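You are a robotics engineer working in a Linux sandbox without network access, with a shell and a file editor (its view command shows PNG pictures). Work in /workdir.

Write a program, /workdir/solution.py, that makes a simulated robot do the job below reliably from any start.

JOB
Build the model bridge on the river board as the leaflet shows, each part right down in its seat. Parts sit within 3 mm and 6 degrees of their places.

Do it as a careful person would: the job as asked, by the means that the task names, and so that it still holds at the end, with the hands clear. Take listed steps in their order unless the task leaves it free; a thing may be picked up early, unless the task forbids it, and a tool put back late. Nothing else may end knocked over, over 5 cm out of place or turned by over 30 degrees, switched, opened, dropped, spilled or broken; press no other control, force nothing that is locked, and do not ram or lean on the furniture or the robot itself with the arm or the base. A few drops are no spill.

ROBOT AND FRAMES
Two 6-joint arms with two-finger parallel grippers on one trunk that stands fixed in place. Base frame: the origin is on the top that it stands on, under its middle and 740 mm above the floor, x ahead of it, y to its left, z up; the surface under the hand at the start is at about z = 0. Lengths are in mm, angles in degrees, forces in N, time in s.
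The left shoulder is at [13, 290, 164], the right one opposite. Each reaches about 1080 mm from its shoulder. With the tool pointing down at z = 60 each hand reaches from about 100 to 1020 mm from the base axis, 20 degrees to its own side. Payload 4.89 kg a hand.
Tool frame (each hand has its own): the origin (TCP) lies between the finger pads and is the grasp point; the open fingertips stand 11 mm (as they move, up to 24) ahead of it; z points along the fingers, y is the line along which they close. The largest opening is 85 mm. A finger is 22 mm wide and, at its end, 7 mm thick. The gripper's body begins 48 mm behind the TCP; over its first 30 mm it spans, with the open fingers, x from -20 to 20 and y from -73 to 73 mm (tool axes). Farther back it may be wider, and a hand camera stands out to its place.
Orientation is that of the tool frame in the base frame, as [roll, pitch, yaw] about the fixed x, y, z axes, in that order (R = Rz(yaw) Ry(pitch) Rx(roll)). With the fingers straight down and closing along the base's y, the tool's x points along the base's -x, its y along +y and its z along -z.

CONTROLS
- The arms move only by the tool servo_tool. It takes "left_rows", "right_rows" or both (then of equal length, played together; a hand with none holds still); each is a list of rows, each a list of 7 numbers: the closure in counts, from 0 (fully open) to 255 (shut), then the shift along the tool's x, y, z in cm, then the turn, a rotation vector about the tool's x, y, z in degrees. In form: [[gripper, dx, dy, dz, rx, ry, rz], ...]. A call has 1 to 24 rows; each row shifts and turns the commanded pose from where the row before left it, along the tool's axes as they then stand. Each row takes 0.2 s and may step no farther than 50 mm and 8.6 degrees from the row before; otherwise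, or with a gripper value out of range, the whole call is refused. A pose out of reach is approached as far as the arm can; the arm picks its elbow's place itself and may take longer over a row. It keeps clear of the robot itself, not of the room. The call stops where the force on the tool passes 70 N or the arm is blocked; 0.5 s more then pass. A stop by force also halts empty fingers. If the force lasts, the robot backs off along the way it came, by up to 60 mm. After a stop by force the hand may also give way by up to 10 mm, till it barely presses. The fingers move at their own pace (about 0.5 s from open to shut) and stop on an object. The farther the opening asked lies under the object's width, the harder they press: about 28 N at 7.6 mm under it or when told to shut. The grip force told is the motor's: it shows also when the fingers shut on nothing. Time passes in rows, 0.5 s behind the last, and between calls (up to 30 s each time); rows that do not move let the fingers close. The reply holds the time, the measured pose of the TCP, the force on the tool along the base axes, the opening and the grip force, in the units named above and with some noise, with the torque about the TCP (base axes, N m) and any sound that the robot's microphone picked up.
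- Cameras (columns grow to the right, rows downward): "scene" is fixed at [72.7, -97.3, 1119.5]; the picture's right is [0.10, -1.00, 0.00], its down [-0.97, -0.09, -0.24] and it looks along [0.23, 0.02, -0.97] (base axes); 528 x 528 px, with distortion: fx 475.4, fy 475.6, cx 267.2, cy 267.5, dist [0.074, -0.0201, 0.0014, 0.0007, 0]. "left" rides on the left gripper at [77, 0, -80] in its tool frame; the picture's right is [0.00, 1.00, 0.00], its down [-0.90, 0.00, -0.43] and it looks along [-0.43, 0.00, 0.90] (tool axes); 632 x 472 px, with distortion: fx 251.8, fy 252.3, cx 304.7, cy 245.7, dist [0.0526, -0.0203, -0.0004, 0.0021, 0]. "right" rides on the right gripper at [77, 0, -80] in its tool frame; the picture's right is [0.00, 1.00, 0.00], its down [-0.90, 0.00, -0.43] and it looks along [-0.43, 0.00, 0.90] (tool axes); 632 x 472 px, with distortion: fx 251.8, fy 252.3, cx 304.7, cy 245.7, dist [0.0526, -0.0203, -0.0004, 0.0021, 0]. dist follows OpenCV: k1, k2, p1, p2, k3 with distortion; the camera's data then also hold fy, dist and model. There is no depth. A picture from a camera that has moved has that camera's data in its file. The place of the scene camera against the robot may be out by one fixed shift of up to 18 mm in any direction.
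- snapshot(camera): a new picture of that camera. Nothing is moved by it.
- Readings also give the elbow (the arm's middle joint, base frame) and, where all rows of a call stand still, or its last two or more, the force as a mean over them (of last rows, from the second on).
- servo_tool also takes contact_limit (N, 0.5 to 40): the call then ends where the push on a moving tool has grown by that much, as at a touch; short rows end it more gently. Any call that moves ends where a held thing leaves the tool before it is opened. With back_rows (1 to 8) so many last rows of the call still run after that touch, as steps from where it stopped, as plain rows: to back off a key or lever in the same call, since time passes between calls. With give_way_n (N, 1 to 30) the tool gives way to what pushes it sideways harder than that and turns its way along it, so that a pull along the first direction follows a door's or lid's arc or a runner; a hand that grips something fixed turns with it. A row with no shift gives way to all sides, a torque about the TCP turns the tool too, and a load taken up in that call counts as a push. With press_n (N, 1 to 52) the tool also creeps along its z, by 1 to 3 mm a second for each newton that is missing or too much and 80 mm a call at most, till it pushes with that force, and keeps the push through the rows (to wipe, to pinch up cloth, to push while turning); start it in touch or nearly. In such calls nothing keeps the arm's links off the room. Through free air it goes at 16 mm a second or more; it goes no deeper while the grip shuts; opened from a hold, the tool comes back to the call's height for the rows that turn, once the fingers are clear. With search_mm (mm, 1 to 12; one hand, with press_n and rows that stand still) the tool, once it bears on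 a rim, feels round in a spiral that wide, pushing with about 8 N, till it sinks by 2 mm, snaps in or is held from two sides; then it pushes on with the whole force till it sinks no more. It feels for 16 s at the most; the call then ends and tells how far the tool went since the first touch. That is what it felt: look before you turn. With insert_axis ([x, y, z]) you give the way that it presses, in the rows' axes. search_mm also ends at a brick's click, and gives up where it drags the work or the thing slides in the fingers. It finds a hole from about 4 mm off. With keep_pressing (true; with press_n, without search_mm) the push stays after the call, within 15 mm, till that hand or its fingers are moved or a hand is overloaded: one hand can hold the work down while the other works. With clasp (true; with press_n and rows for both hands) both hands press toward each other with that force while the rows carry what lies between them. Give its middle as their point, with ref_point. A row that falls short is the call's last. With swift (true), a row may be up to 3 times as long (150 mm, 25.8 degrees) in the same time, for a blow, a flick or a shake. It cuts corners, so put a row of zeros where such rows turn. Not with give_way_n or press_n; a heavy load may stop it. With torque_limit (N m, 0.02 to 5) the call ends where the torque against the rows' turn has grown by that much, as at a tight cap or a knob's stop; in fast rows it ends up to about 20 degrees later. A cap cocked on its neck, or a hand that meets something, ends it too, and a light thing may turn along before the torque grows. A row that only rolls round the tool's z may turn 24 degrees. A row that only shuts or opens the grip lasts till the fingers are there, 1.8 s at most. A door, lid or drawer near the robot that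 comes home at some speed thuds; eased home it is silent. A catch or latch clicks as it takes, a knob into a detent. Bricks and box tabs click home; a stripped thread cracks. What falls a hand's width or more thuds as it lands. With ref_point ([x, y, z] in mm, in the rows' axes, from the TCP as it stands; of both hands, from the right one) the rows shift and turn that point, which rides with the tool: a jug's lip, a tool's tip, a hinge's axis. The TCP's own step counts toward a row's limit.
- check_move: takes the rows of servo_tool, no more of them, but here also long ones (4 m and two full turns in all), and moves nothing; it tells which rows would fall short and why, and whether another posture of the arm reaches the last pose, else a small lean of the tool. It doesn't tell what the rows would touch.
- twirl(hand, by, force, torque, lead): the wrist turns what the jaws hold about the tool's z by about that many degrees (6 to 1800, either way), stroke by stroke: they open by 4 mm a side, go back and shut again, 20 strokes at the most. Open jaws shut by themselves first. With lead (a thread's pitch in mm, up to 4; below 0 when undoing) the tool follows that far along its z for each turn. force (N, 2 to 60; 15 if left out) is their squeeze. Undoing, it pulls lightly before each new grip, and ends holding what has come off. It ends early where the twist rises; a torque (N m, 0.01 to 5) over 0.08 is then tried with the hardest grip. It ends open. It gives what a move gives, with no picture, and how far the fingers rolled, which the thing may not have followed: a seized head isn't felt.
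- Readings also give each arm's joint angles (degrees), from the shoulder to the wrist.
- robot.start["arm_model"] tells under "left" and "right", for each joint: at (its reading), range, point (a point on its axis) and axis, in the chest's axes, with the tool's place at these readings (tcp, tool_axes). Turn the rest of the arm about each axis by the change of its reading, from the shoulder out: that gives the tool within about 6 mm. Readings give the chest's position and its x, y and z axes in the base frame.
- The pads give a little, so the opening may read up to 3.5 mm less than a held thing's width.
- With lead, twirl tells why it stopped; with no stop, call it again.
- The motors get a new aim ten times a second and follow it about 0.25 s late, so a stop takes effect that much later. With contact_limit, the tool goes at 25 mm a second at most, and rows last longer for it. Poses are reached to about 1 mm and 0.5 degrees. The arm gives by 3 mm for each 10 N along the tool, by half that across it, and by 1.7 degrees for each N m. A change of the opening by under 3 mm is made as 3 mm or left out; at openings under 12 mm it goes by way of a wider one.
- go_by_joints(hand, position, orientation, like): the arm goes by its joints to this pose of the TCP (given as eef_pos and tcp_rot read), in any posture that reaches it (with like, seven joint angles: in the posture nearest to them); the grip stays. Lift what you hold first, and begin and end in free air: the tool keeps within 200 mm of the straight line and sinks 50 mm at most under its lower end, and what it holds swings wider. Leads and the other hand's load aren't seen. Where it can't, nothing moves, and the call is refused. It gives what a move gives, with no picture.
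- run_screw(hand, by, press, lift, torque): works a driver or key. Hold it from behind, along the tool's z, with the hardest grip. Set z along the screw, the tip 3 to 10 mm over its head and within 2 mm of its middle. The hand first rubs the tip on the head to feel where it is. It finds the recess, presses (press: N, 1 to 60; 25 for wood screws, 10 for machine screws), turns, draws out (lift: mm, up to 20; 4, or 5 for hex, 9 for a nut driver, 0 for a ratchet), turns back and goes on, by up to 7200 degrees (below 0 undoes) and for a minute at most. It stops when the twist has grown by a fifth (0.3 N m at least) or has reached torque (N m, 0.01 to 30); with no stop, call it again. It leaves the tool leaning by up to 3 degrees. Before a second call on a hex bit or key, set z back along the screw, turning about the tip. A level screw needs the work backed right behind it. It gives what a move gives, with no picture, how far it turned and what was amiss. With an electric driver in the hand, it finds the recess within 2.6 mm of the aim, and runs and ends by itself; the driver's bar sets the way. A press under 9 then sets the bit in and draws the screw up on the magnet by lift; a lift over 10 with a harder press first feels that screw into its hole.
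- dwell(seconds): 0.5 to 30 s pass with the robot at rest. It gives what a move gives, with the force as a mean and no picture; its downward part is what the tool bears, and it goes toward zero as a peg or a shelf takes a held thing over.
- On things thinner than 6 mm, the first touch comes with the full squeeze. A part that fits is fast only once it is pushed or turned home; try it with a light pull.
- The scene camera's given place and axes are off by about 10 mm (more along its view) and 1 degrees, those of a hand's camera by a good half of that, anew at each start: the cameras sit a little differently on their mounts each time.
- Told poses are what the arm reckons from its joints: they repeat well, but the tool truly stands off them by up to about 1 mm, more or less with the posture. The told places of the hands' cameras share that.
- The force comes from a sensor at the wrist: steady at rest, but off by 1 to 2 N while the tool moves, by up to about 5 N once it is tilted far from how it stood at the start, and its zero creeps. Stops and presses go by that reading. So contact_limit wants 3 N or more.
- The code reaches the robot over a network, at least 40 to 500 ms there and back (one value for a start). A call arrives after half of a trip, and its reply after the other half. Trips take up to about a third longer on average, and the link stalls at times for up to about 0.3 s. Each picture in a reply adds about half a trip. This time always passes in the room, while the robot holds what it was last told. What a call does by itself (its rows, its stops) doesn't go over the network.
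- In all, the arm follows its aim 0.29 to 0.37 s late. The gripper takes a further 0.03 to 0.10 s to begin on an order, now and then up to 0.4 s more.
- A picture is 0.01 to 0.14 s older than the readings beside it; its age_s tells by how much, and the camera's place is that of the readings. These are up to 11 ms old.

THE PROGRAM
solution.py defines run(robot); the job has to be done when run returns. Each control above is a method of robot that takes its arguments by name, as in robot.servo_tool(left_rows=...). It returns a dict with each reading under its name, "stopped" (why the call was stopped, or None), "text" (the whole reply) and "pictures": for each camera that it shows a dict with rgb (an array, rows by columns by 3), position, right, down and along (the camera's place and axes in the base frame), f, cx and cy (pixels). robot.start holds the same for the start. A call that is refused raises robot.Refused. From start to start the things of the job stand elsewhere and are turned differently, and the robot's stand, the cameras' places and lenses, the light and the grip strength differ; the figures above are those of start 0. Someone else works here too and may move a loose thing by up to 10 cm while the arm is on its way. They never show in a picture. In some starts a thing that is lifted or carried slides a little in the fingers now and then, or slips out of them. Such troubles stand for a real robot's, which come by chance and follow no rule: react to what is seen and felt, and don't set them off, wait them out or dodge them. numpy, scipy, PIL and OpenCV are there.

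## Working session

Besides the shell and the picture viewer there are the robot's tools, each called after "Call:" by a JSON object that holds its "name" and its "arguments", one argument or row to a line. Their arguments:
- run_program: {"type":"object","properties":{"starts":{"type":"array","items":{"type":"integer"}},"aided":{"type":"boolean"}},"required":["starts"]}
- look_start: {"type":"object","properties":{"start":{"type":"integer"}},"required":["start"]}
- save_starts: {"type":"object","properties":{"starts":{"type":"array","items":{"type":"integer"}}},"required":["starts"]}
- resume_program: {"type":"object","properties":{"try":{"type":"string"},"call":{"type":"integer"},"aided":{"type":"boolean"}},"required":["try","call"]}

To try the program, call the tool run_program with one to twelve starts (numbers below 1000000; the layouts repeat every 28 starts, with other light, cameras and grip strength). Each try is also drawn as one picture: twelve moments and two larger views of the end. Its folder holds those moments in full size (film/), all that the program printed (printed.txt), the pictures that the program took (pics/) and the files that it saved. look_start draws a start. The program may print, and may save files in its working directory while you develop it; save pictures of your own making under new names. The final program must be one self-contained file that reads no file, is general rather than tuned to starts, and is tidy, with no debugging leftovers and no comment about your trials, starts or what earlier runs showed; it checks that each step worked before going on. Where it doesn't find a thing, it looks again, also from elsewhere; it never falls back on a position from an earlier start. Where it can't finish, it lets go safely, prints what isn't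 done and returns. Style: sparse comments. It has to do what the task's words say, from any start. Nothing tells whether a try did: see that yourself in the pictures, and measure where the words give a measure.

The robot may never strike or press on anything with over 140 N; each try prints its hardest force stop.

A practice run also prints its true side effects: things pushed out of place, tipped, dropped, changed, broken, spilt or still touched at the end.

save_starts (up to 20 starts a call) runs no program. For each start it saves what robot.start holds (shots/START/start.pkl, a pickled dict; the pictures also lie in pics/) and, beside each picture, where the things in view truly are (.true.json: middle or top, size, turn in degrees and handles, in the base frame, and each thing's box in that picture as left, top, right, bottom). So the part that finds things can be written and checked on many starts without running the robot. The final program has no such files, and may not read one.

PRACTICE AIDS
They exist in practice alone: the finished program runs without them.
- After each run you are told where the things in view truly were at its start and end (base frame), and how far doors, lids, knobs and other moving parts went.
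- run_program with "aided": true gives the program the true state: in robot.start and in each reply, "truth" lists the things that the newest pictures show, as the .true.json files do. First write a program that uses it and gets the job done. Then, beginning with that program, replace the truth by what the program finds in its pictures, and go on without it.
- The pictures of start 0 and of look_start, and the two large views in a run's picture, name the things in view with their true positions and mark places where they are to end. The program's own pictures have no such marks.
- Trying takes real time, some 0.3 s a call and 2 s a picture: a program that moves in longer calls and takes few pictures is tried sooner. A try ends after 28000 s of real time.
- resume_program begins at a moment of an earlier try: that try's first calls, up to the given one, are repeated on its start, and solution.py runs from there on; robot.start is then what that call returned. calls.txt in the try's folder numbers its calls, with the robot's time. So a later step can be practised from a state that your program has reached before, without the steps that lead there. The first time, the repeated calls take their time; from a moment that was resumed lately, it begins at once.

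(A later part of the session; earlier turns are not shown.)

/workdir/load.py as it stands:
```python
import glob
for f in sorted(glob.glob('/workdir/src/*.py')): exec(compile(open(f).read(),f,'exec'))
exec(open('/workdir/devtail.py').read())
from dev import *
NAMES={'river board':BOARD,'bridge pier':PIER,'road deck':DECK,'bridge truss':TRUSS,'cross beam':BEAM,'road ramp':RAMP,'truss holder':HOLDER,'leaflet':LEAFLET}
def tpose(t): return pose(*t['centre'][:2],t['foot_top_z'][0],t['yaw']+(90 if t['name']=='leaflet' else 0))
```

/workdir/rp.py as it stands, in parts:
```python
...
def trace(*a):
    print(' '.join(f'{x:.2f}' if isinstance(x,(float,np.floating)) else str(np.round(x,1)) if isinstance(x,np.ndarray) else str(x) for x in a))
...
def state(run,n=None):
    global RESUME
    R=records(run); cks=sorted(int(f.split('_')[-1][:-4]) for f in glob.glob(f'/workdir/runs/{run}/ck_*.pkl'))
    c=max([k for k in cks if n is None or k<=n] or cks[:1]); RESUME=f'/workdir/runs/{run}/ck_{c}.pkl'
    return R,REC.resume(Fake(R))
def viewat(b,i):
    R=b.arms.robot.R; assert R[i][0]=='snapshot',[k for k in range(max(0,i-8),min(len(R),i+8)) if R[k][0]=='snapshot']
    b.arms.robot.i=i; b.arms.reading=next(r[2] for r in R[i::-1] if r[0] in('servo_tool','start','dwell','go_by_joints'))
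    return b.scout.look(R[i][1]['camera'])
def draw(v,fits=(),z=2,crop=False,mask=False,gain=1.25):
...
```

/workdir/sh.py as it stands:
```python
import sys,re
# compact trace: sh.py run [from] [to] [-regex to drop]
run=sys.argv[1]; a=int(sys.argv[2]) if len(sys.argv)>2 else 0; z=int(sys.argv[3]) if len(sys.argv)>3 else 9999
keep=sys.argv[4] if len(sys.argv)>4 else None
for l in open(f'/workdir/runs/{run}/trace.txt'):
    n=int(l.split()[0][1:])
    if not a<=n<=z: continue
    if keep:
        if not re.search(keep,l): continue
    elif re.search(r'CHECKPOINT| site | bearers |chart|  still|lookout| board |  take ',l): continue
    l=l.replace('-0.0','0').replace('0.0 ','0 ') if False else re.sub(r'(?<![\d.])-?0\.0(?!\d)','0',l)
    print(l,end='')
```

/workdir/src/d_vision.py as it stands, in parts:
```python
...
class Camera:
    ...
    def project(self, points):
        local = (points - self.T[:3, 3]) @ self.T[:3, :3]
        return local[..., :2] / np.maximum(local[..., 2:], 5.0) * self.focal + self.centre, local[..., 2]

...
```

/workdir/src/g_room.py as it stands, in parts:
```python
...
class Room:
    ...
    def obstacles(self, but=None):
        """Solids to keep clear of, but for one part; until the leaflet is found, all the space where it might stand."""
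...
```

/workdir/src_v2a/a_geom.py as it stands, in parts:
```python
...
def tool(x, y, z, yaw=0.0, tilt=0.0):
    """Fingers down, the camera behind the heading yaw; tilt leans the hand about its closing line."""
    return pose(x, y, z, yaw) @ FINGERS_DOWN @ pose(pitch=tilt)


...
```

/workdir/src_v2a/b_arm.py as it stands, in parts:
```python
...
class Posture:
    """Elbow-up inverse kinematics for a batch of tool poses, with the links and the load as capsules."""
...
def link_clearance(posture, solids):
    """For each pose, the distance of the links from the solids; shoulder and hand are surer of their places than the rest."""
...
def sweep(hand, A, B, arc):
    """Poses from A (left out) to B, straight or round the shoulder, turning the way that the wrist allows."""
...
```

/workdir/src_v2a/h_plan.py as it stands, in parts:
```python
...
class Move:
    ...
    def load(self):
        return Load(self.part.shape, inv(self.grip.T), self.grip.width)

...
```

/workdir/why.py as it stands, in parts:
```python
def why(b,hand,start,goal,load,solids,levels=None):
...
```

```bash
cd /workdir && python sh.py 016_start5 255 9999 | cut -c1-170; echo; python sh.py 016_start26 0 9999 'STOP|SETB|move|exam' | cut -c1-170
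```

```text
#258  held 111 0.83 42.71 [0.1 0.6 0 0.4 -0.3 -0.1] 0.84 42.67 [0.1 0.5 -0.1 0.4 -0.4 0]
#261  held 110 0.75 36.08 [0.1 0 0.1 -0.1 0 0] 0.77 37.47 [0 0.4 0.4 0.1 0 0.1]
#263  down [-0.2 -0.5 -0.7 0 0.2 -0.1] [0.4 0.9 -0.3] False
#264  press [-0.5 -0.7 -1.0 0.1 0.2 -0.1] [2.6 1.0 8.0] False
#267 SEATED beam 124 0.68 [-0.2 0.4 0 0.7 0.2 0.5] 0.67 [-0.3 1.1 0.9 1.1 0.4 0.5] 440.00
#267 move ramp left 2.16 [235.5 -221.2 33.5] 351.73 0.37 64 to [138.7 -92.3 14.1] True
#270 confirm ramp 0.58 0.78 1.00 210 [-0.6 -0.2 -0.1 0.4 0.2 0.4]
#270 found ramp [220.7 -219.6] -7.95 0.62 0.76 1.00
#273 took False 44.10 [0.1 -0.3 -0.1 -0.2 0.2 0] [-1.2 -0.5 0.3]
#277  held 192 0.60 39.32 [0.4 0.3 0 0.2 -1.2 -0.1] 0.58 40.12 [0.1 0.4 -0.3 0.2 0.1 -0.1]
#280  held 192 0.62 41.84 [0.1 0 -0.1 0 0 0] 0.62 42.46 [0.1 0.1 -0.2 0.1 -0.1 0]
#282  down [0.9 -1.8 5.1 -4.1 -1.2 -0.1] [1.6 1.0 0.7] True
#283  slide [-0.2 1.3 6.2 -4.1 -1.8 -0.1] [6.3 -0.8 4.1] False
#284  right [-0.8 0.2 1.6 0.1 0.3 0] [0.8 0.2 2.7] False
#285  press [-0.8 0.3 1.5 0.2 0.2 0] [2.2 0.3 7.6] False
#288 SEATED ramp 192 0.69 [-0.7 -0.1 1.5 -0.4 0.7 -0.1] 0.69 [-1.3 -3.7 2.3 -7.4 1.5 -2.5] 492.90
#288 move ramp left 2.71 [343.1 -359.6 34.1] 237.35 9.90 64 to [140.9 227.2 14.3] True
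#288 SETBACK the left hand found no way to the ramp 492.90 None
#288 move ramp left 8.21 [343.1 -359.6 34.1] 237.35 9.90 64 to [140.9 227.2 14.3] True
#288 SETBACK the left hand found no way to the ramp 492.90 None
#288 move ramp left 13.71 [343.1 -359.6 34.1] 237.35 9.90 64 to [140.9 227.2 14.3] True
#288 SETBACK the left hand found no way to the ramp 492.90 None
#288 move ramp left 19.21 [343.1 -359.6 34.1] 237.35 9.90 64 to [140.9 227.2 14.3] True
#288 SETBACK the left hand found no way to the ramp 492.90 None
#288 move ramp left 24.71 [343.1 -359.6 34.1] 237.35 9.90 64 to [140.9 227.2 14.3] True
#288 SETBACK the left hand found no way to the ramp 492.90 None
#288 move ramp left 30.21 [343.1 -359.6 34.1] 237.35 9.90 64 to [140.9 227.2 14.3] True
#288 SETBACK the left hand found no way to the ramp 492.90 None
#288 move ramp right 2.05 [344.2 -357.9 32.5] 237.41 0.37 64 to [140.9 227.2 14.3] True
#294 confirm ramp 0.58 0.65 1.00 210 [0.2 -1.8 0.8 0.4 -0.3 0.8]
#297 took False 44.10 [-0.4 0.5 0.2 -0.1 -0.2 -0.2] [0 -0.6 0.3]
#301  held 210 0.64 48.24 [0.5 0 -0.1 -0.2 -1.0 0] 0.66 51.02 [0.5 0 -0.2 -0.2 -1.1 0]
#304  held 210 0.67 52.99 [0 0 0 0 -0.1 0] 0.68 53.42 [0 0 0 0 -0.1 0]
#306  down [1.0 -1.7 4.9 -4.0 -1.5 0.1] [0.3 0.4 -0.4] False
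#307  slide [0.4 0.4 1.8 -4.2 -1.8 0.1] [7.7 -3.0 2.3] False
#308  right [0.3 0.6 -0.5 0.1 -0.5 0] [3.9 0.6 4.5] False
#309  press [0.1 0.5 -1.0 0.1 -0.4 0] [4.6 1.0 7.2] False
#312 SEATED ramp 192 0.69 [0.5 0.5 -0.2 0.5 -1.1 0.4] 0.80 [0.4 7.3 -0.2 14.4 -0.8 5.7] 564.30
#317 SEATED ramp 56 0.75 [0.4 0.5 0.5 0.8 -0.7 0.7] 0.84 [2.7 -0.2 12.1 -0.1 0.7 -0.2] 572.70
#320 SEATED ramp 197 0.74 [0.8 0.7 0.7 0.7 -0.5 0.2] 0.71 [-4.1 2.0 -6.3 0.2 1.0 0.5] 576.80

#39 move pier right 1.83 [348.8 -165.8 37.9] 33.80 9.73 44 to [243.5 -293.5 14.0] True
#63 move pier right 3.63 [460.0 -156.1 38.1] 91.59 19.89 44 to [245.5 -469.4 14.3] True
#89 move deck left 2.47 [344.2 -9.4 20.5] 323.93 0.14 78 to [244.4 -381.1 48.1] True
#97 STOP stopped in row 1 (left hand): the force on the tool passed its limit at 70 N (the readings are from after the stop); the commanded pose is now the mea
#98 SETBACK the left hand was stopped: stopped in row 1 (left hand): the force on the tool passed its limit at 70 N (the readings are from after the stop); the commanded 
#98 move deck left 2.47 [343.6 -9.3 21.8] 323.85 0.04 78 to [244.4 -381.1 48.1] True
#118 move beam right 4.35 [415.0 -645.4 27.9] 96.52 0.43 30 to [360.0 -320.0 0] False
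#133 move beam right 5.11 [337.7 -698.7 27.1] 210.75 0.18 30 to [320.0 -120.0 0] False
#147 move ramp right 6.62 [118.5 -748.1 32.6] 123.11 0.83 64 to [240.0 -40.0 0] False
#163 move ramp right 9.48 [251.1 -859.4 27.1] 274.33 15.02 64 to [400.0 -80.0 0] False
#177 move truss right 1.49 [411.4 -445.4 80.9] 98.34 10.08 26 to [267.1 -382.2 53.3] True
#198 move truss left 4.15 [367.2 -450.4 82.2] 98.43 10.07 26 to [223.5 -382.6 53.5] True
#223 move beam right 1.87 [319.5 -120.7 28.2] 150.10 0.00 30 to [243.6 -340.1 111.9] True
#247 move beam right 2.49 [401.9 -206.3 29.2] 86.68 10.01 30 to [245.6 -382.8 112.4] True
#272 move beam right 4.21 [364.5 -317.3 30.5] 30.00 20.00 30 to [244.9 -424.7 112.2] True
#291 move ramp right 1.39 [227.7 -48.1 33.4] 209.90 0.00 64 to [242.6 -222.4 15.2] True
#301 STOP stopped in row 20 (right hand): the held thing left the tool; the commanded pose is now the measured one
#301 SETBACK the ramp slipped out of the right hand 545.90 [204.3 -140.0 72.7]
#313 examined ramp [221.9 -117.6 27.6] 4 0.64 0.79 4.00 [218.9 -123.6 10.9 -9.0 12.2 77.1]
#313 move ramp right 1.82 [223.6 -104.0 42.0] 77.44 4.09 64 to [242.6 -222.4 15.2] True
#338 move ramp left 6.70 [384.8 -70.6 35.9] 149.93 20.00 64 to [246.3 -540.3 15.2] True
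```

```bash
cd /workdir && export OMP_NUM_THREADS=1 OPENBLAS_NUM_THREADS=1; python sh.py 016_start26 89 118 | cut -c1-150; cat > calls.py <<'E'
import pickle,sys
R=[]
with open(f'/workdir/runs/{sys.argv[1]}/rec.pkl','rb') as f:
    while True:
        try: R.append(pickle.load(f))
        except EOFError: break
for i in range(int(sys.argv[2]),min(len(R),int(sys.argv[3])+1)):
    r=R[i]
    if r[0]=='servo_tool' and isinstance(r[2],dict):
        h='right' if 'right_rows' in r[1] else 'left'
        print(i,h[0],len(r[1][h+'_rows']),'g%d'%r[1][h+'_rows'][0][0],{k:v for k,v in r[1].items() if 'rows' not in k and k!='insert_axis'} or '',r[2]['t'],r[2][h+'_eef_pos'],r[2][h+'_tcp_rot'],r[2][h+'_wrist_force'],r[2][h+'_finger_gap'],(r[2]['stopped'] or '')[:20], [l for l in r[2]['text'].split('\n') if 'sound' in l.lower() or 'heard' in l.lower()] or '')
    else: print(i,r[0],r[1].get('camera',''))
E
python calls.py 016_start26 90 104; cat > t_a.py <<'E'
exec(open('/workdir/rp.py').read())
R,b=state('016_start26',89)
idx=[i for i in range(90,104) if R[i][0]=='snapshot']
cv2.imwrite('v/a.png',np.hstack([draw(viewat(b,i),z=1) for i in idx[:2]]))
E
python t_a.py
```

```text
#89 SEATED pier 134 0.54 [-0.2 0.4 0.7 -0.5 -0.2 -0.3] 0.51 [0.9 8.3 13.6 4.2 -3.2 0] 135.40
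#89 move deck left 2.47 [344.2 -9.4 20.5] 323.93 0.14 78 to [244.4 -381.1 48.1] True
#94 confirm deck 0.83 0.69 1.00 330 [0.6 0.2 1.3 0 -0.1 -0.1]
#97 STOP stopped in row 1 (left hand): the force on the tool passed its limit at 70 N (the readings are from after the stop); the commanded pose is no
#98 SETBACK the left hand was stopped: stopped in row 1 (left hand): the force on the tool passed its limit at 70 N (the readings are from after the s
#98 move deck left 2.47 [343.6 -9.3 21.8] 323.85 0.04 78 to [244.4 -381.1 48.1] True
#101 confirm deck 0.83 0.66 1.00 330 [0 0.7 -0.1 -0.1 0 -0.2]
#104 took False 58.00 [0.8 -0.2 -0.5 -0.1 -0.2 0] [-0.1 0 1.1]
#108  held 319 0.84 110.96 [0 -0.1 -0.4 0.4 -0.2 -0.1] 0.84 111.75 [-0.1 0 -0.5 0.5 -0.2 -0.1]
#111  held 319 0.83 108.88 [0 0 -0.1 0.2 0 0] 0.83 108.79 [0 0 -0.1 0.1 0 0]
#113  down [-0.4 -1.2 0.2 0 -0.1 0.2] [0.6 0.5 0.6] True
#115  press [-0.6 -1.3 0.1 -0.1 -0.1 0.2] [2.7 1.4 8.2] False
#118 SEATED deck 330 0.81 [0 -0.2 0.1 -0.4 0 0] 0.81 [0.1 -0.2 0.1 -0.3 -0.1 0] 183.40
#118 move beam right 4.35 [415.0 -645.4 27.9] 96.52 0.43 30 to [360.0 -320.0 0] False
90 check_move 
91 r 15 g159  140.4 [444.9, -316.3, 500.2] [180.0, 0.2, -165.0] [0.0, -0.1, -0.3] 31.6  
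92 check_move 
93 l 18 g21  144.8 [344.0, -9.7, 80.9] [-179.7, 0.1, 144.1] [-0.4, -0.1, 0.1] 78.4  
94 snapshot left
95 l 1 g21  146.2 [342.6, -9.5, 73.9] [-179.7, 0.1, 143.8] [0.0, 0.5, 0.3] 78.4  
96 l 11 g21 {'contact_limit': 8} 149.4 [343.1, -9.6, 21.9] [-179.7, 0.1, 143.6] [-0.2, 0.2, 0.1] 78.4  
97 l 2 g255  150.4 [343.4, -9.7, 22.6] [-179.7, 0.1, 143.6] [0.0, 0.1, -0.4] 58.0 stopped in row 1 (le 
98 l 1 g255  151.9 [343.3, -9.6, 22.8] [-179.7, 0.3, 143.7] [1.1, -0.2, 3.7] 58.0  
99 check_move 
100 l 11 g21  155.5 [343.3, -9.3, 81.6] [-179.9, -0.2, 143.7] [-0.1, 0.1, 0.1] 78.1  
101 snapshot left
102 l 1 g21  156.7 [343.7, -9.5, 73.4] [-179.9, -0.2, 143.7] [-0.3, 0.1, 0.2] 78.1  
103 l 11 g21 {'contact_limit': 8} 159.9 [343.9, -10.1, 21.3] [-179.9, -0.2, 143.7] [-0.1, 0.3, 0.3] 78.1  
104 l 2 g255  161.8 [343.7, -10.0, 21.9] [179.7, 0.1, 143.7] [0.1, 0.1, 0.8] 58.0  
```

View /workdir/v/a.png

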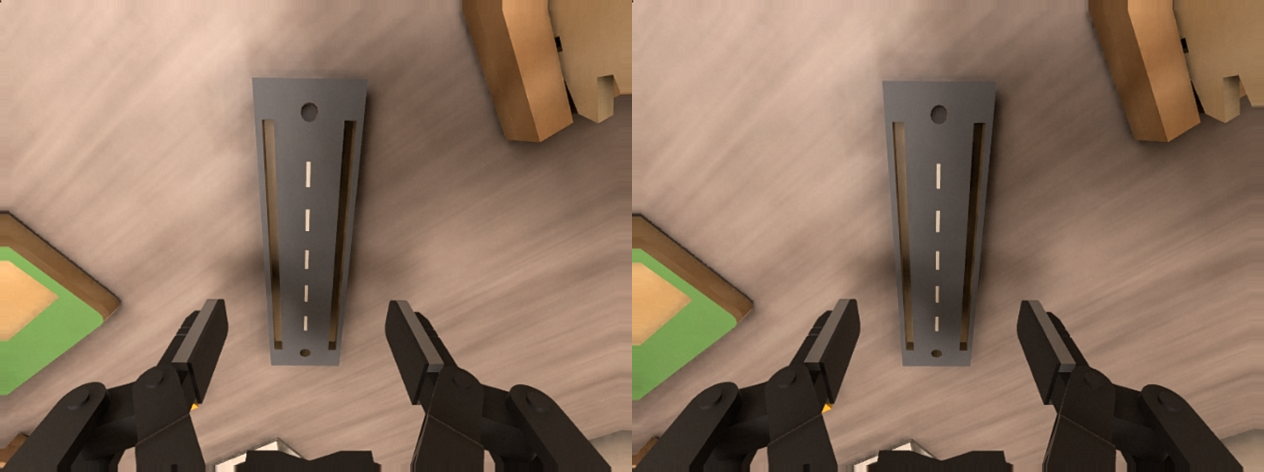

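```bash
cd /workdir && export OMP_NUM_THREADS=1 OPENBLAS_NUM_THREADS=1; python sh.py 016_start5 288 9999 'still ramp|site' | cut -c1-150; cat > st.py <<'E'
import sys,glob,re,collections,numpy as np
S=collections.defaultdict(list)
for f in sorted(glob.glob(f'/workdir/runs/{sys.argv[1]}/trace.txt')):
    shape=None; last={}
    for l in open(f):
        w=l.split()
        if w[1]=='move': shape=w[2]; last={}
        vec=[np.array(v.split(),float) for v in re.findall(r'\[([^\]]*)\]',l)] if w[1] in('down','slide','right','press','SEATED') else None
        if w[1] in('down','slide','right','press'): last[w[1]]=vec
        if w[1]=='press': S[shape].append((f.split('/')[-2],w[0],dict(last)))
for s,v in S.items():
    z=np.array([r[2]['press'][0][:3] for r in v]); print(s,len(v),'mean',np.median(z,0).round(1),'z:',' '.join(f'{x:.1f}' for x in np.sort(z[:,2])))
if len(sys.argv)>2:
    for r in S[sys.argv[2]]: print(r[0],r[1],*[f"{k}{v[0][:3]}F{v[1]}" for k,v in r[2].items()])
E
python st.py '01[46]*' ramp; cat > t_a.py <<'E'
exec(open('/workdir/rp.py').read())
R,b=state('016_start5',320)
ims=[]
for i in (288,317,320):
    v=viewat(b,i); c=v.project(np.array([[139,-92,30.]]))[0][0].astype(int); im=draw(v,z=2); a=np.clip(2*c-200,0,[1264-400,944-400]); ims.append(im[a[1]:a[1]+400,a[0]:a[0]+400])
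cv2.imwrite('v/a.png',np.hstack(ims))
E
python t_a.py
```

```text
#288  site 498 0.65 [-0.1 0.1 0.8 -0.1 -0.1 0]
#301  site 105 0.77 [0.5 -0.5 0.3 -0.1 -0.2 0]
#304  site 213 0.75 [0.1 0.1 -0.6 -0.2 -0.1 0]
#312  site 541 0.64 [0.8 0 0 0.1 0.1 -0.2]
#317  site 1173 0.65 [-0.1 -0.2 0.2 0.2 0 0.3]
#317   still ramp 194 0.75 [-1.8 0.6 2.5 -0.2 2.6 -0.2] 0.77 [3.0 1.0 8.9 0 2.2 -0.1] 572.70
#320  site 1450 0.60 [-0.3 0.2 0.4 -0.1 0.2 -0.1]
#320   still ramp 197 0.72 [-1.4 -0.1 2.3 -0.5 2.3 -0.1] 0.80 [5.4 1.4 13.0 -1.9 0.7 -0.1] 576.80
pier 25 mean [-0.2 -0.4  0.6] z: -0.6 -0.5 -0.1 -0.0 0.0 0.3 0.3 0.3 0.3 0.4 0.4 0.6 0.6 0.7 0.7 0.7 0.7 0.7 0.8 1.1 2.8 5.7 6.3 7.3 10.1
deck 10 mean [-0.2 -0.1  0.1] z: -0.8 -0.1 0.0 0.1 0.1 0.1 0.2 0.3 0.4 0.7
truss 23 mean [-0.4 -1.1 -0.1] z: -0.6 -0.6 -0.6 -0.5 -0.5 -0.5 -0.4 -0.3 -0.3 -0.2 -0.2 -0.1 -0.1 0.0 0.1 0.2 0.3 0.3 0.8 1.5 3.4 3.6 4.1
beam 28 mean [-0.  -0.6 -0.8] z: -2.4 -1.6 -1.6 -1.5 -1.3 -1.3 -1.2 -1.1 -1.1 -1.0 -1.0 -1.0 -1.0 -1.0 -0.7 -0.7 -0.7 -0.7 -0.5 -0.3 -0.3 -0.2 -0.1 -0.1 0.1 0.3 1.8 5.5
ramp 18 mean [ 0.   0.5 -0.3] z: -1.0 -0.9 -0.9 -0.8 -0.8 -0.8 -0.6 -0.4 -0.4 -0.2 0.0 0.0 -0.0 -0.0 0.1 1.4 1.5 1.5
014_start1 #221 down[ 0.8 -1.3  4.4]F[ 0.9  0.  -0.1] slide[0.3 0.8 2.8]F[ 6.3 -2.7  1.1] right[ 0.   0.4 -0.4]F[2.9 1.5 4.6] press[-0.   0.3 -0.8]F[1.8 1.2 7.4]
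014_start1 #271 down[ 1.2 -1.9  3.8]F[-0.7  0.5 -0.9] slide[0.9 0.1 0.5]F[ 7.5 -2.8  2.7] right[ 0.3  0.4 -0.6]F[4.3 0.9 4.4] press[ 0.2  0.5 -0.8]F[ 4.7 -0.1  7.3]
014_start2 #235 down[ 1.7 -1.7  5.6]F[-0.5 -0.4  0.5] slide[0.3 0.4 5.1]F[ 4.3 -3.2  2.2] right[0.4 0.3 1.7]F[ 1.4 -0.9  3.6] press[0.6 0.2 1.5]F[2.6 1.5 7.6]
014_start2 #273 down[ 1.5 -1.   3.4]F[-1.   1.4  1.3] slide[-0.5  1.2  3.4]F[ 5.9 -2.3  1.8] right[-0.6  1.   0.4]F[-0.1  0.7  5.1] press[-0.5  1.2 -0. ]F[-1.2  0.3  7. ]
016_start13 #303 down[ 1.3 -1.3  4.6]F[-0.6  0.3 -1.9] slide[-0.4  1.1  1.7]F[ 5.9 -5.1  3.4] right[-0.3  1.2  0.3]F[-0.9 -1.   5.4] press[-0.2  1.2 -0.6]F[-1.  -2.1  6.5]
016_start13 #328 down[ 0.4 -1.9  5.3]F[1.8 0.5 1.4] slide[-0.   0.3  3.5]F[ 8.3 -1.7  2.5] right[-0.1  0.7 -0.9]F[5.8 1.5 3.1] press[-0.1  0.5 -0.9]F[7.1 2.3 7.1]
016_start14 #262 down[ 1.1 -1.9  4. ]F[ 0.1 -0.8 -0. ] slide[-0.1  0.5  1.6]F[ 7.1 -3.8  1.2] right[-0.   0.7  0.1]F[2.  0.1 5.5] press[-0.   0.5  0. ]F[1.8 0.8 6.9]
016_start14 #287 down[ 1.7 -1.1  6.7]F[-0.2 -0.4 -0.5] slide[-0.3  0.6  6. ]F[ 4.7 -2.4  2.9] right[-0.1  1.5  0.3]F[2.3 2.7 2.5] press[-0.1  1.4  0.1]F[3.2 3.6 7.4]
016_start18 #260 down[ 0.8 -1.2  5. ]F[-0.2  0.5  0.6] slide[-0.1  0.7  6.2]F[ 6.  -2.   3.3] right[-0.7  0.7  3.1]F[2.9 0.7 3.3] press[-0.   0.4  1.4]F[2.8 1.4 8.7]
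016_start18 #300 down[ 1.2 -1.2  3.6]F[-0.1  0.1  0. ] slide[0.2 0.6 2.4]F[ 7.1 -2.4  1.2] right[-0.   0.8 -0.2]F[ 2.6 -0.8  4.8] press[-0.   0.8 -0.2]F[ 2.1 -1.1  8.2]
016_start21 #230 down[ 1.6 -1.5  5.2]F[-0.9  0.2  0.5] slide[0.7 0.4 3.7]F[ 5.1 -2.3  2. ] right[ 0.5  0.4 -0.8]F[-1.  -1.   4.6] press[ 0.5  0.3 -0.9]F[-1.3  0.6  7.5]
016_start21 #254 down[ 1.4 -1.2  3.9]F[-2.  -0.5  0.2] slide[0.6 0.1 1.8]F[ 6.  -3.3  2. ] right[0.4 0.4 0.2]F[2.8 0.3 4.1] press[ 0.3  0.5 -0. ]F[ 2.1 -0.1  7. ]
016_start26 #335 down[ 1.  -1.6  5.6]F[-0.5 -0.4  0.4] slide[0.1 0.5 4.8]F[ 5.9 -3.5  2.1] right[-0.1  0.4  0.3]F[ 0.9 -2.2  2.8] press[-0.1  0.4  0. ]F[ 1.  -2.8  6.9]
016_start26 #369 down[ 1.9 -0.3  4.1]F[ 0.1 -0.   0.4] slide[-0.3  0.4  3.9]F[ 4.8 -3.2  2.4] right[-0.4  0.3  0.8]F[ 2.3 -1.3  4.2] press[-0.2  0.3 -0.4]F[ 4.2 -1.5  6.4]
016_start5 #285 down[ 0.9 -1.8  5.1]F[1.6 1.  0.7] slide[-0.2  1.3  6.2]F[ 6.3 -0.8  4.1] right[-0.8  0.2  1.6]F[0.8 0.2 2.7] press[-0.8  0.3  1.5]F[2.2 0.3 7.6]
016_start5 #309 down[ 1.  -1.7  4.9]F[ 0.3  0.4 -0.4] slide[0.4 0.4 1.8]F[ 7.7 -3.   2.3] right[ 0.3  0.6 -0.5]F[3.9 0.6 4.5] press[ 0.1  0.5 -1. ]F[4.6 1.  7.2]
016_start9 #262 down[ 1.7 -1.   4.7]F[-0.6  0.2  0.3] slide[0.8 0.6 2.7]F[ 4.8 -2.2  1.5] right[ 0.5  0.5 -0.7]F[2.3 0.9 5.4] press[ 0.5  0.4 -0.8]F[1.9 1.5 7.6]
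016_start9 #286 down[ 0.5 -1.1  4.7]F[-0.2 -0.4 -0.3] slide[0.1 0.4 2.6]F[ 6.1 -5.2  2.2] right[-0.3  1.  -0.3]F[ 2.9 -2.5  4.9] press[-0.3  1.  -0.4]F[ 3.1 -2.6  8. ]
```

View /workdir/v/a.png

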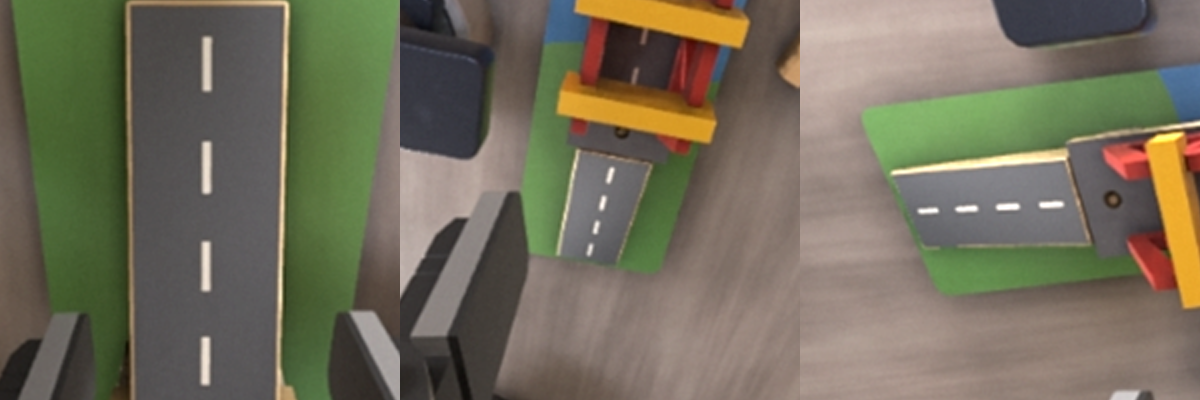

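```bash
cd /workdir && export OMP_NUM_THREADS=1 OPENBLAS_NUM_THREADS=1; cat > t_a.py <<'E'
exec(open('/workdir/rp.py').read()); exec(open('/workdir/why.py').read())
R,b=state('016_start5',288)
a=b.arms
trace(a.aim['right'][:3,3])
P=Posture('right',sweep('right',a.aim['right'],tool(344,-358,150,237-360),True))
print(link_clearance(P,b.room.obstacles()).round(),link_clearance(P,[b.room.clutter]).round(),P.pan.round())
for run,n in (('016_start5',288),('016_start9',300),('016_start13',340),('016_start14',290),('016_start18',300),('016_start21',260),('016_start26',380)):
  R,b=state(run,n); print(run)
  c=b.room.clutter
  lab,n=ndimage.label(c.gaps<-7)
  for k in range(1,n+1):
    g=c.voxels[lab==k]
    if len(g)>5: print('  ',g.min(0),g.max(0),len(g))
E
python t_a.py; python - <<'E'
import glob,re,collections,numpy as np
half={'pier':(12,28),'deck':(103,29),'truss':(84,3),'beam':(5,31),'ramp':(55,22)}
S=collections.defaultdict(list)
for f in sorted(glob.glob('/workdir/runs/01[456]*/trace.txt')):
    for l in open(f):
        w=l.split()
        if w[1] in('SEATED','still'):
            v=np.array(re.findall(r'\[([^\]]*)\]',l)[0].split(),float); hx,hy=half[w[2]]
            S[w[2]].append(v[2]+np.radians(abs(v[3])*hy+abs(v[4])*hx))
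for s,v in S.items(): print(s,len(v),np.median(v).round(1),np.sort(v)[-10:].round(1))
E
python sh.py 016_start9 0 9999 'STOP|SETB|exam|(SEATED|still) beam' | cut -c1-150
```

```text
[ 259.7 -766.6  379.5]
[40. 40. 40. 40. 40. 40. 40. 40. 40. 40. 40. 40.] [40. 40. 40. 40. 40. 40. 40. 40. 40. 40. 40. 35.] [-74. -69. -63. -58. -52. -47. -41. -36. -31. -25. -20. -15.]
016_start5
   [  0. 516.   4.] [228. 876.  76.] 393
   [  48. -324.    4.] [  72. -240.  100.] 23
   [  72. -588.    4.] [ 180. -480.   28.] 48
016_start9
   [   0. -660.    4.] [  84. -552.   28.] 30
   [  84. -576.    4.] [ 132. -552.   28.] 10
   [  84. -552.   28.] [ 108. -528.   52.] 8
   [180. 504.   4.] [408. 756. 100.] 343
   [ 252. -732.    4.] [ 360. -492.   76.] 138
   [276. 480. 100.] [288. 504. 100.] 6
016_start13
   [216. 276.   4.] [348. 516. 100.] 355
   [240.  96.   4.] [408. 348. 100.] 610
   [348. 324.   4.] [528. 588. 100.] 366
   [468. 348.   4.] [612. 516. 100.] 221
016_start14
   [264. 480.   4.] [360. 672.  52.] 88
016_start18
   [  36. -636.    4.] [ 108. -540.   52.] 31
   [216. 504.   4.] [372. 960. 100.] 1037
   [384. 792.   4.] [468. 960. 100.] 336
016_start21
   [   0. -960.    4.] [ 360. -504.  100.] 2495
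   [  24. -960.    4.] [  48. -912.    4.] 9
   [  24. -876.    4.] [ 120. -720.  100.] 40
   [  48. -912.   28.] [  60. -876.   28.] 7
   [  60. -900.   52.] [  96. -852.   76.] 13
   [  72. -936.   52.] [  84. -900.   52.] 6
   [192. 480.   4.] [384. 960. 100.] 978
   [384. 732.   4.] [468. 960. 100.] 371
016_start26
   [ 132. -960.    4.] [ 252. -900.  100.] 169
   [216.  96.   4.] [408. 528. 100.] 1024
   [ 300. -960.    4.] [ 360. -900.  100.] 76
   [336. 324.   4.] [576. 648. 100.] 543
   [456. 336.   4.] [612. 516. 100.] 229
   [576. 648.   4.] [600. 672.   4.] 6
pier 36 0.5 [1.  1.1 1.1 1.4 1.4 1.8 1.9 2.2 2.2 2.3]
deck 12 0.3 [0.2 0.2 0.3 0.3 0.3 0.3 0.3 0.4 0.4 0.6]
truss 35 0.1 [0.5 0.5 0.5 0.6 0.6 0.7 0.7 0.7 1.3 1.4]
beam 129 0.1 [1.6 1.6 1.6 1.7 1.7 1.8 1.8 2.  2.  2.2]
ramp 62 1.5 [2.2 2.2 2.2 2.3 2.4 2.4 2.7 3.8 4.7 5.1]
#83 STOP stopped in row 23 (left hand): the held thing left the tool; the commanded pose is now the measured one
#83 SETBACK the deck slipped out of the left hand 149.50 [390.6 283.7 126.2]
#95 examined deck [385.2 316.5 14.0] 4 0.81 0.54 4.00 [383.7 315.3 12.0 -6.8 -3.8 -122.3]
#102 STOP stopped in row 3 (left hand): the held thing left the tool; the commanded pose is now the measured one
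#102 SETBACK the deck slipped out of the left hand 182.70 [384.2 316.0 43.0]
#114 examined deck [409.3 350.2 14.0] 4 0.80 0.51 3.83 [385.2 313.5 11.6 -6.6 -4.1 -122.4]
#202 SEATED beam 118 0.83 [0 -0.2 -0.2 0.1 0 0.1] 0.83 [0 -0.1 -0.3 0.2 0 0.1] 347.70
#222   still beam 152 0.80 [-0.2 -0.2 -0.2 0.4 0.3 -0.1] 0.79 [-0.3 -0.4 -0.6 0.3 0.5 0] 379.50
#222 SEATED beam 111 0.86 [0 0.1 0.1 0 -0.1 0.1] 0.86 [0.1 0.2 0.2 0 -0.3 0.2] 379.50
#244   still beam 164 0.84 [-0.1 0 0 -0.2 0.1 0.3] 0.85 [0 -0.1 0.1 -0.3 0.1 0.4] 416.60
#244   still beam 150 0.80 [-0.2 0.2 0 -0.3 0.5 0.2] 0.80 [-0.2 0.2 -0.1 -0.3 0.7 0.2] 416.60
#244 SEATED beam 114 0.76 [-0.1 -0.4 -0.4 -0.1 0 0.1] 0.71 [-0.1 -0.7 0.2 -3.0 0.2 0.2] 416.60
#289   still beam 146 0.85 [-0.1 -0.1 -0.2 -0.2 0.2 0.3] 0.85 [-0.1 -0.1 -0.2 -0.2 0.2 0.3] 497.70
#294   still beam 168 0.93 [-0.1 0 -0.2 0 0.2 -0.1] 0.93 [-0.6 -0.1 -0.9 0 0.6 -0.1] 506.20
#294   still beam 137 0.87 [-0.2 0.4 -0.4 0.3 0.4 0] 0.88 [-0.6 0.1 -1.4 0 0.9 0.1] 506.20
#294   still beam 171 0.93 [-0.1 -0.4 -0.5 -0.1 0.2 0.2] 0.93 [-0.1 -0.5 -1.1 -0.2 0.3 0.2] 506.20
#297   still beam 176 0.60 [-0.8 0.4 1.2 -0.1 2.1 -0.1] 0.86 [-2.6 -0.2 1.3 -6.4 8.1 1.0] 510.40
#297 SETBACK a beam does not seem to be in its seat 510.40 [296.2 -18.9 122.2]
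#313 examined beam [303.5 7.4 20.0] 4 0.59 0.85 3.91 [296.7 -19.3 112.8 -0.7 0.7 88.1]
#316   still beam 149 0.89 [-0.2 0.3 -0.3 0.1 0.4 0] 0.89 [-0.4 0.2 -1.0 0.2 0.8 0] 544.20
#316   still beam 173 0.93 [0 -0.5 -0.5 -0.1 0.1 0.3] 0.93 [-0.1 -0.6 -1.1 -0.2 0.3 0.3] 544.20
#316 SEATED beam 144 0.92 [-0.1 0 -0.2 -0.1 0.1 0.1] 0.92 [-0.5 -0.1 -0.8 -0.3 0.4 0.2] 544.20
#319   still beam 176 0.85 [0.4 0.4 -0.4 -0.2 -1.2 0.3] 0.86 [0.5 0.2 -1.2 -0.6 -1.6 0.3] 548.40
#319   still beam 156 0.80 [0.1 -0.2 -0.1 0.3 -0.3 0.4] 0.79 [0.3 -0.2 -0.3 -0.2 -0.7 0.3] 548.40
#319 SEATED beam 177 0.75 [-1.8 0.4 1.1 -0.5 5.1 0.4] 0.85 [-2.5 -0.2 1.4 -6.3 8.1 0.7] 548.40
```

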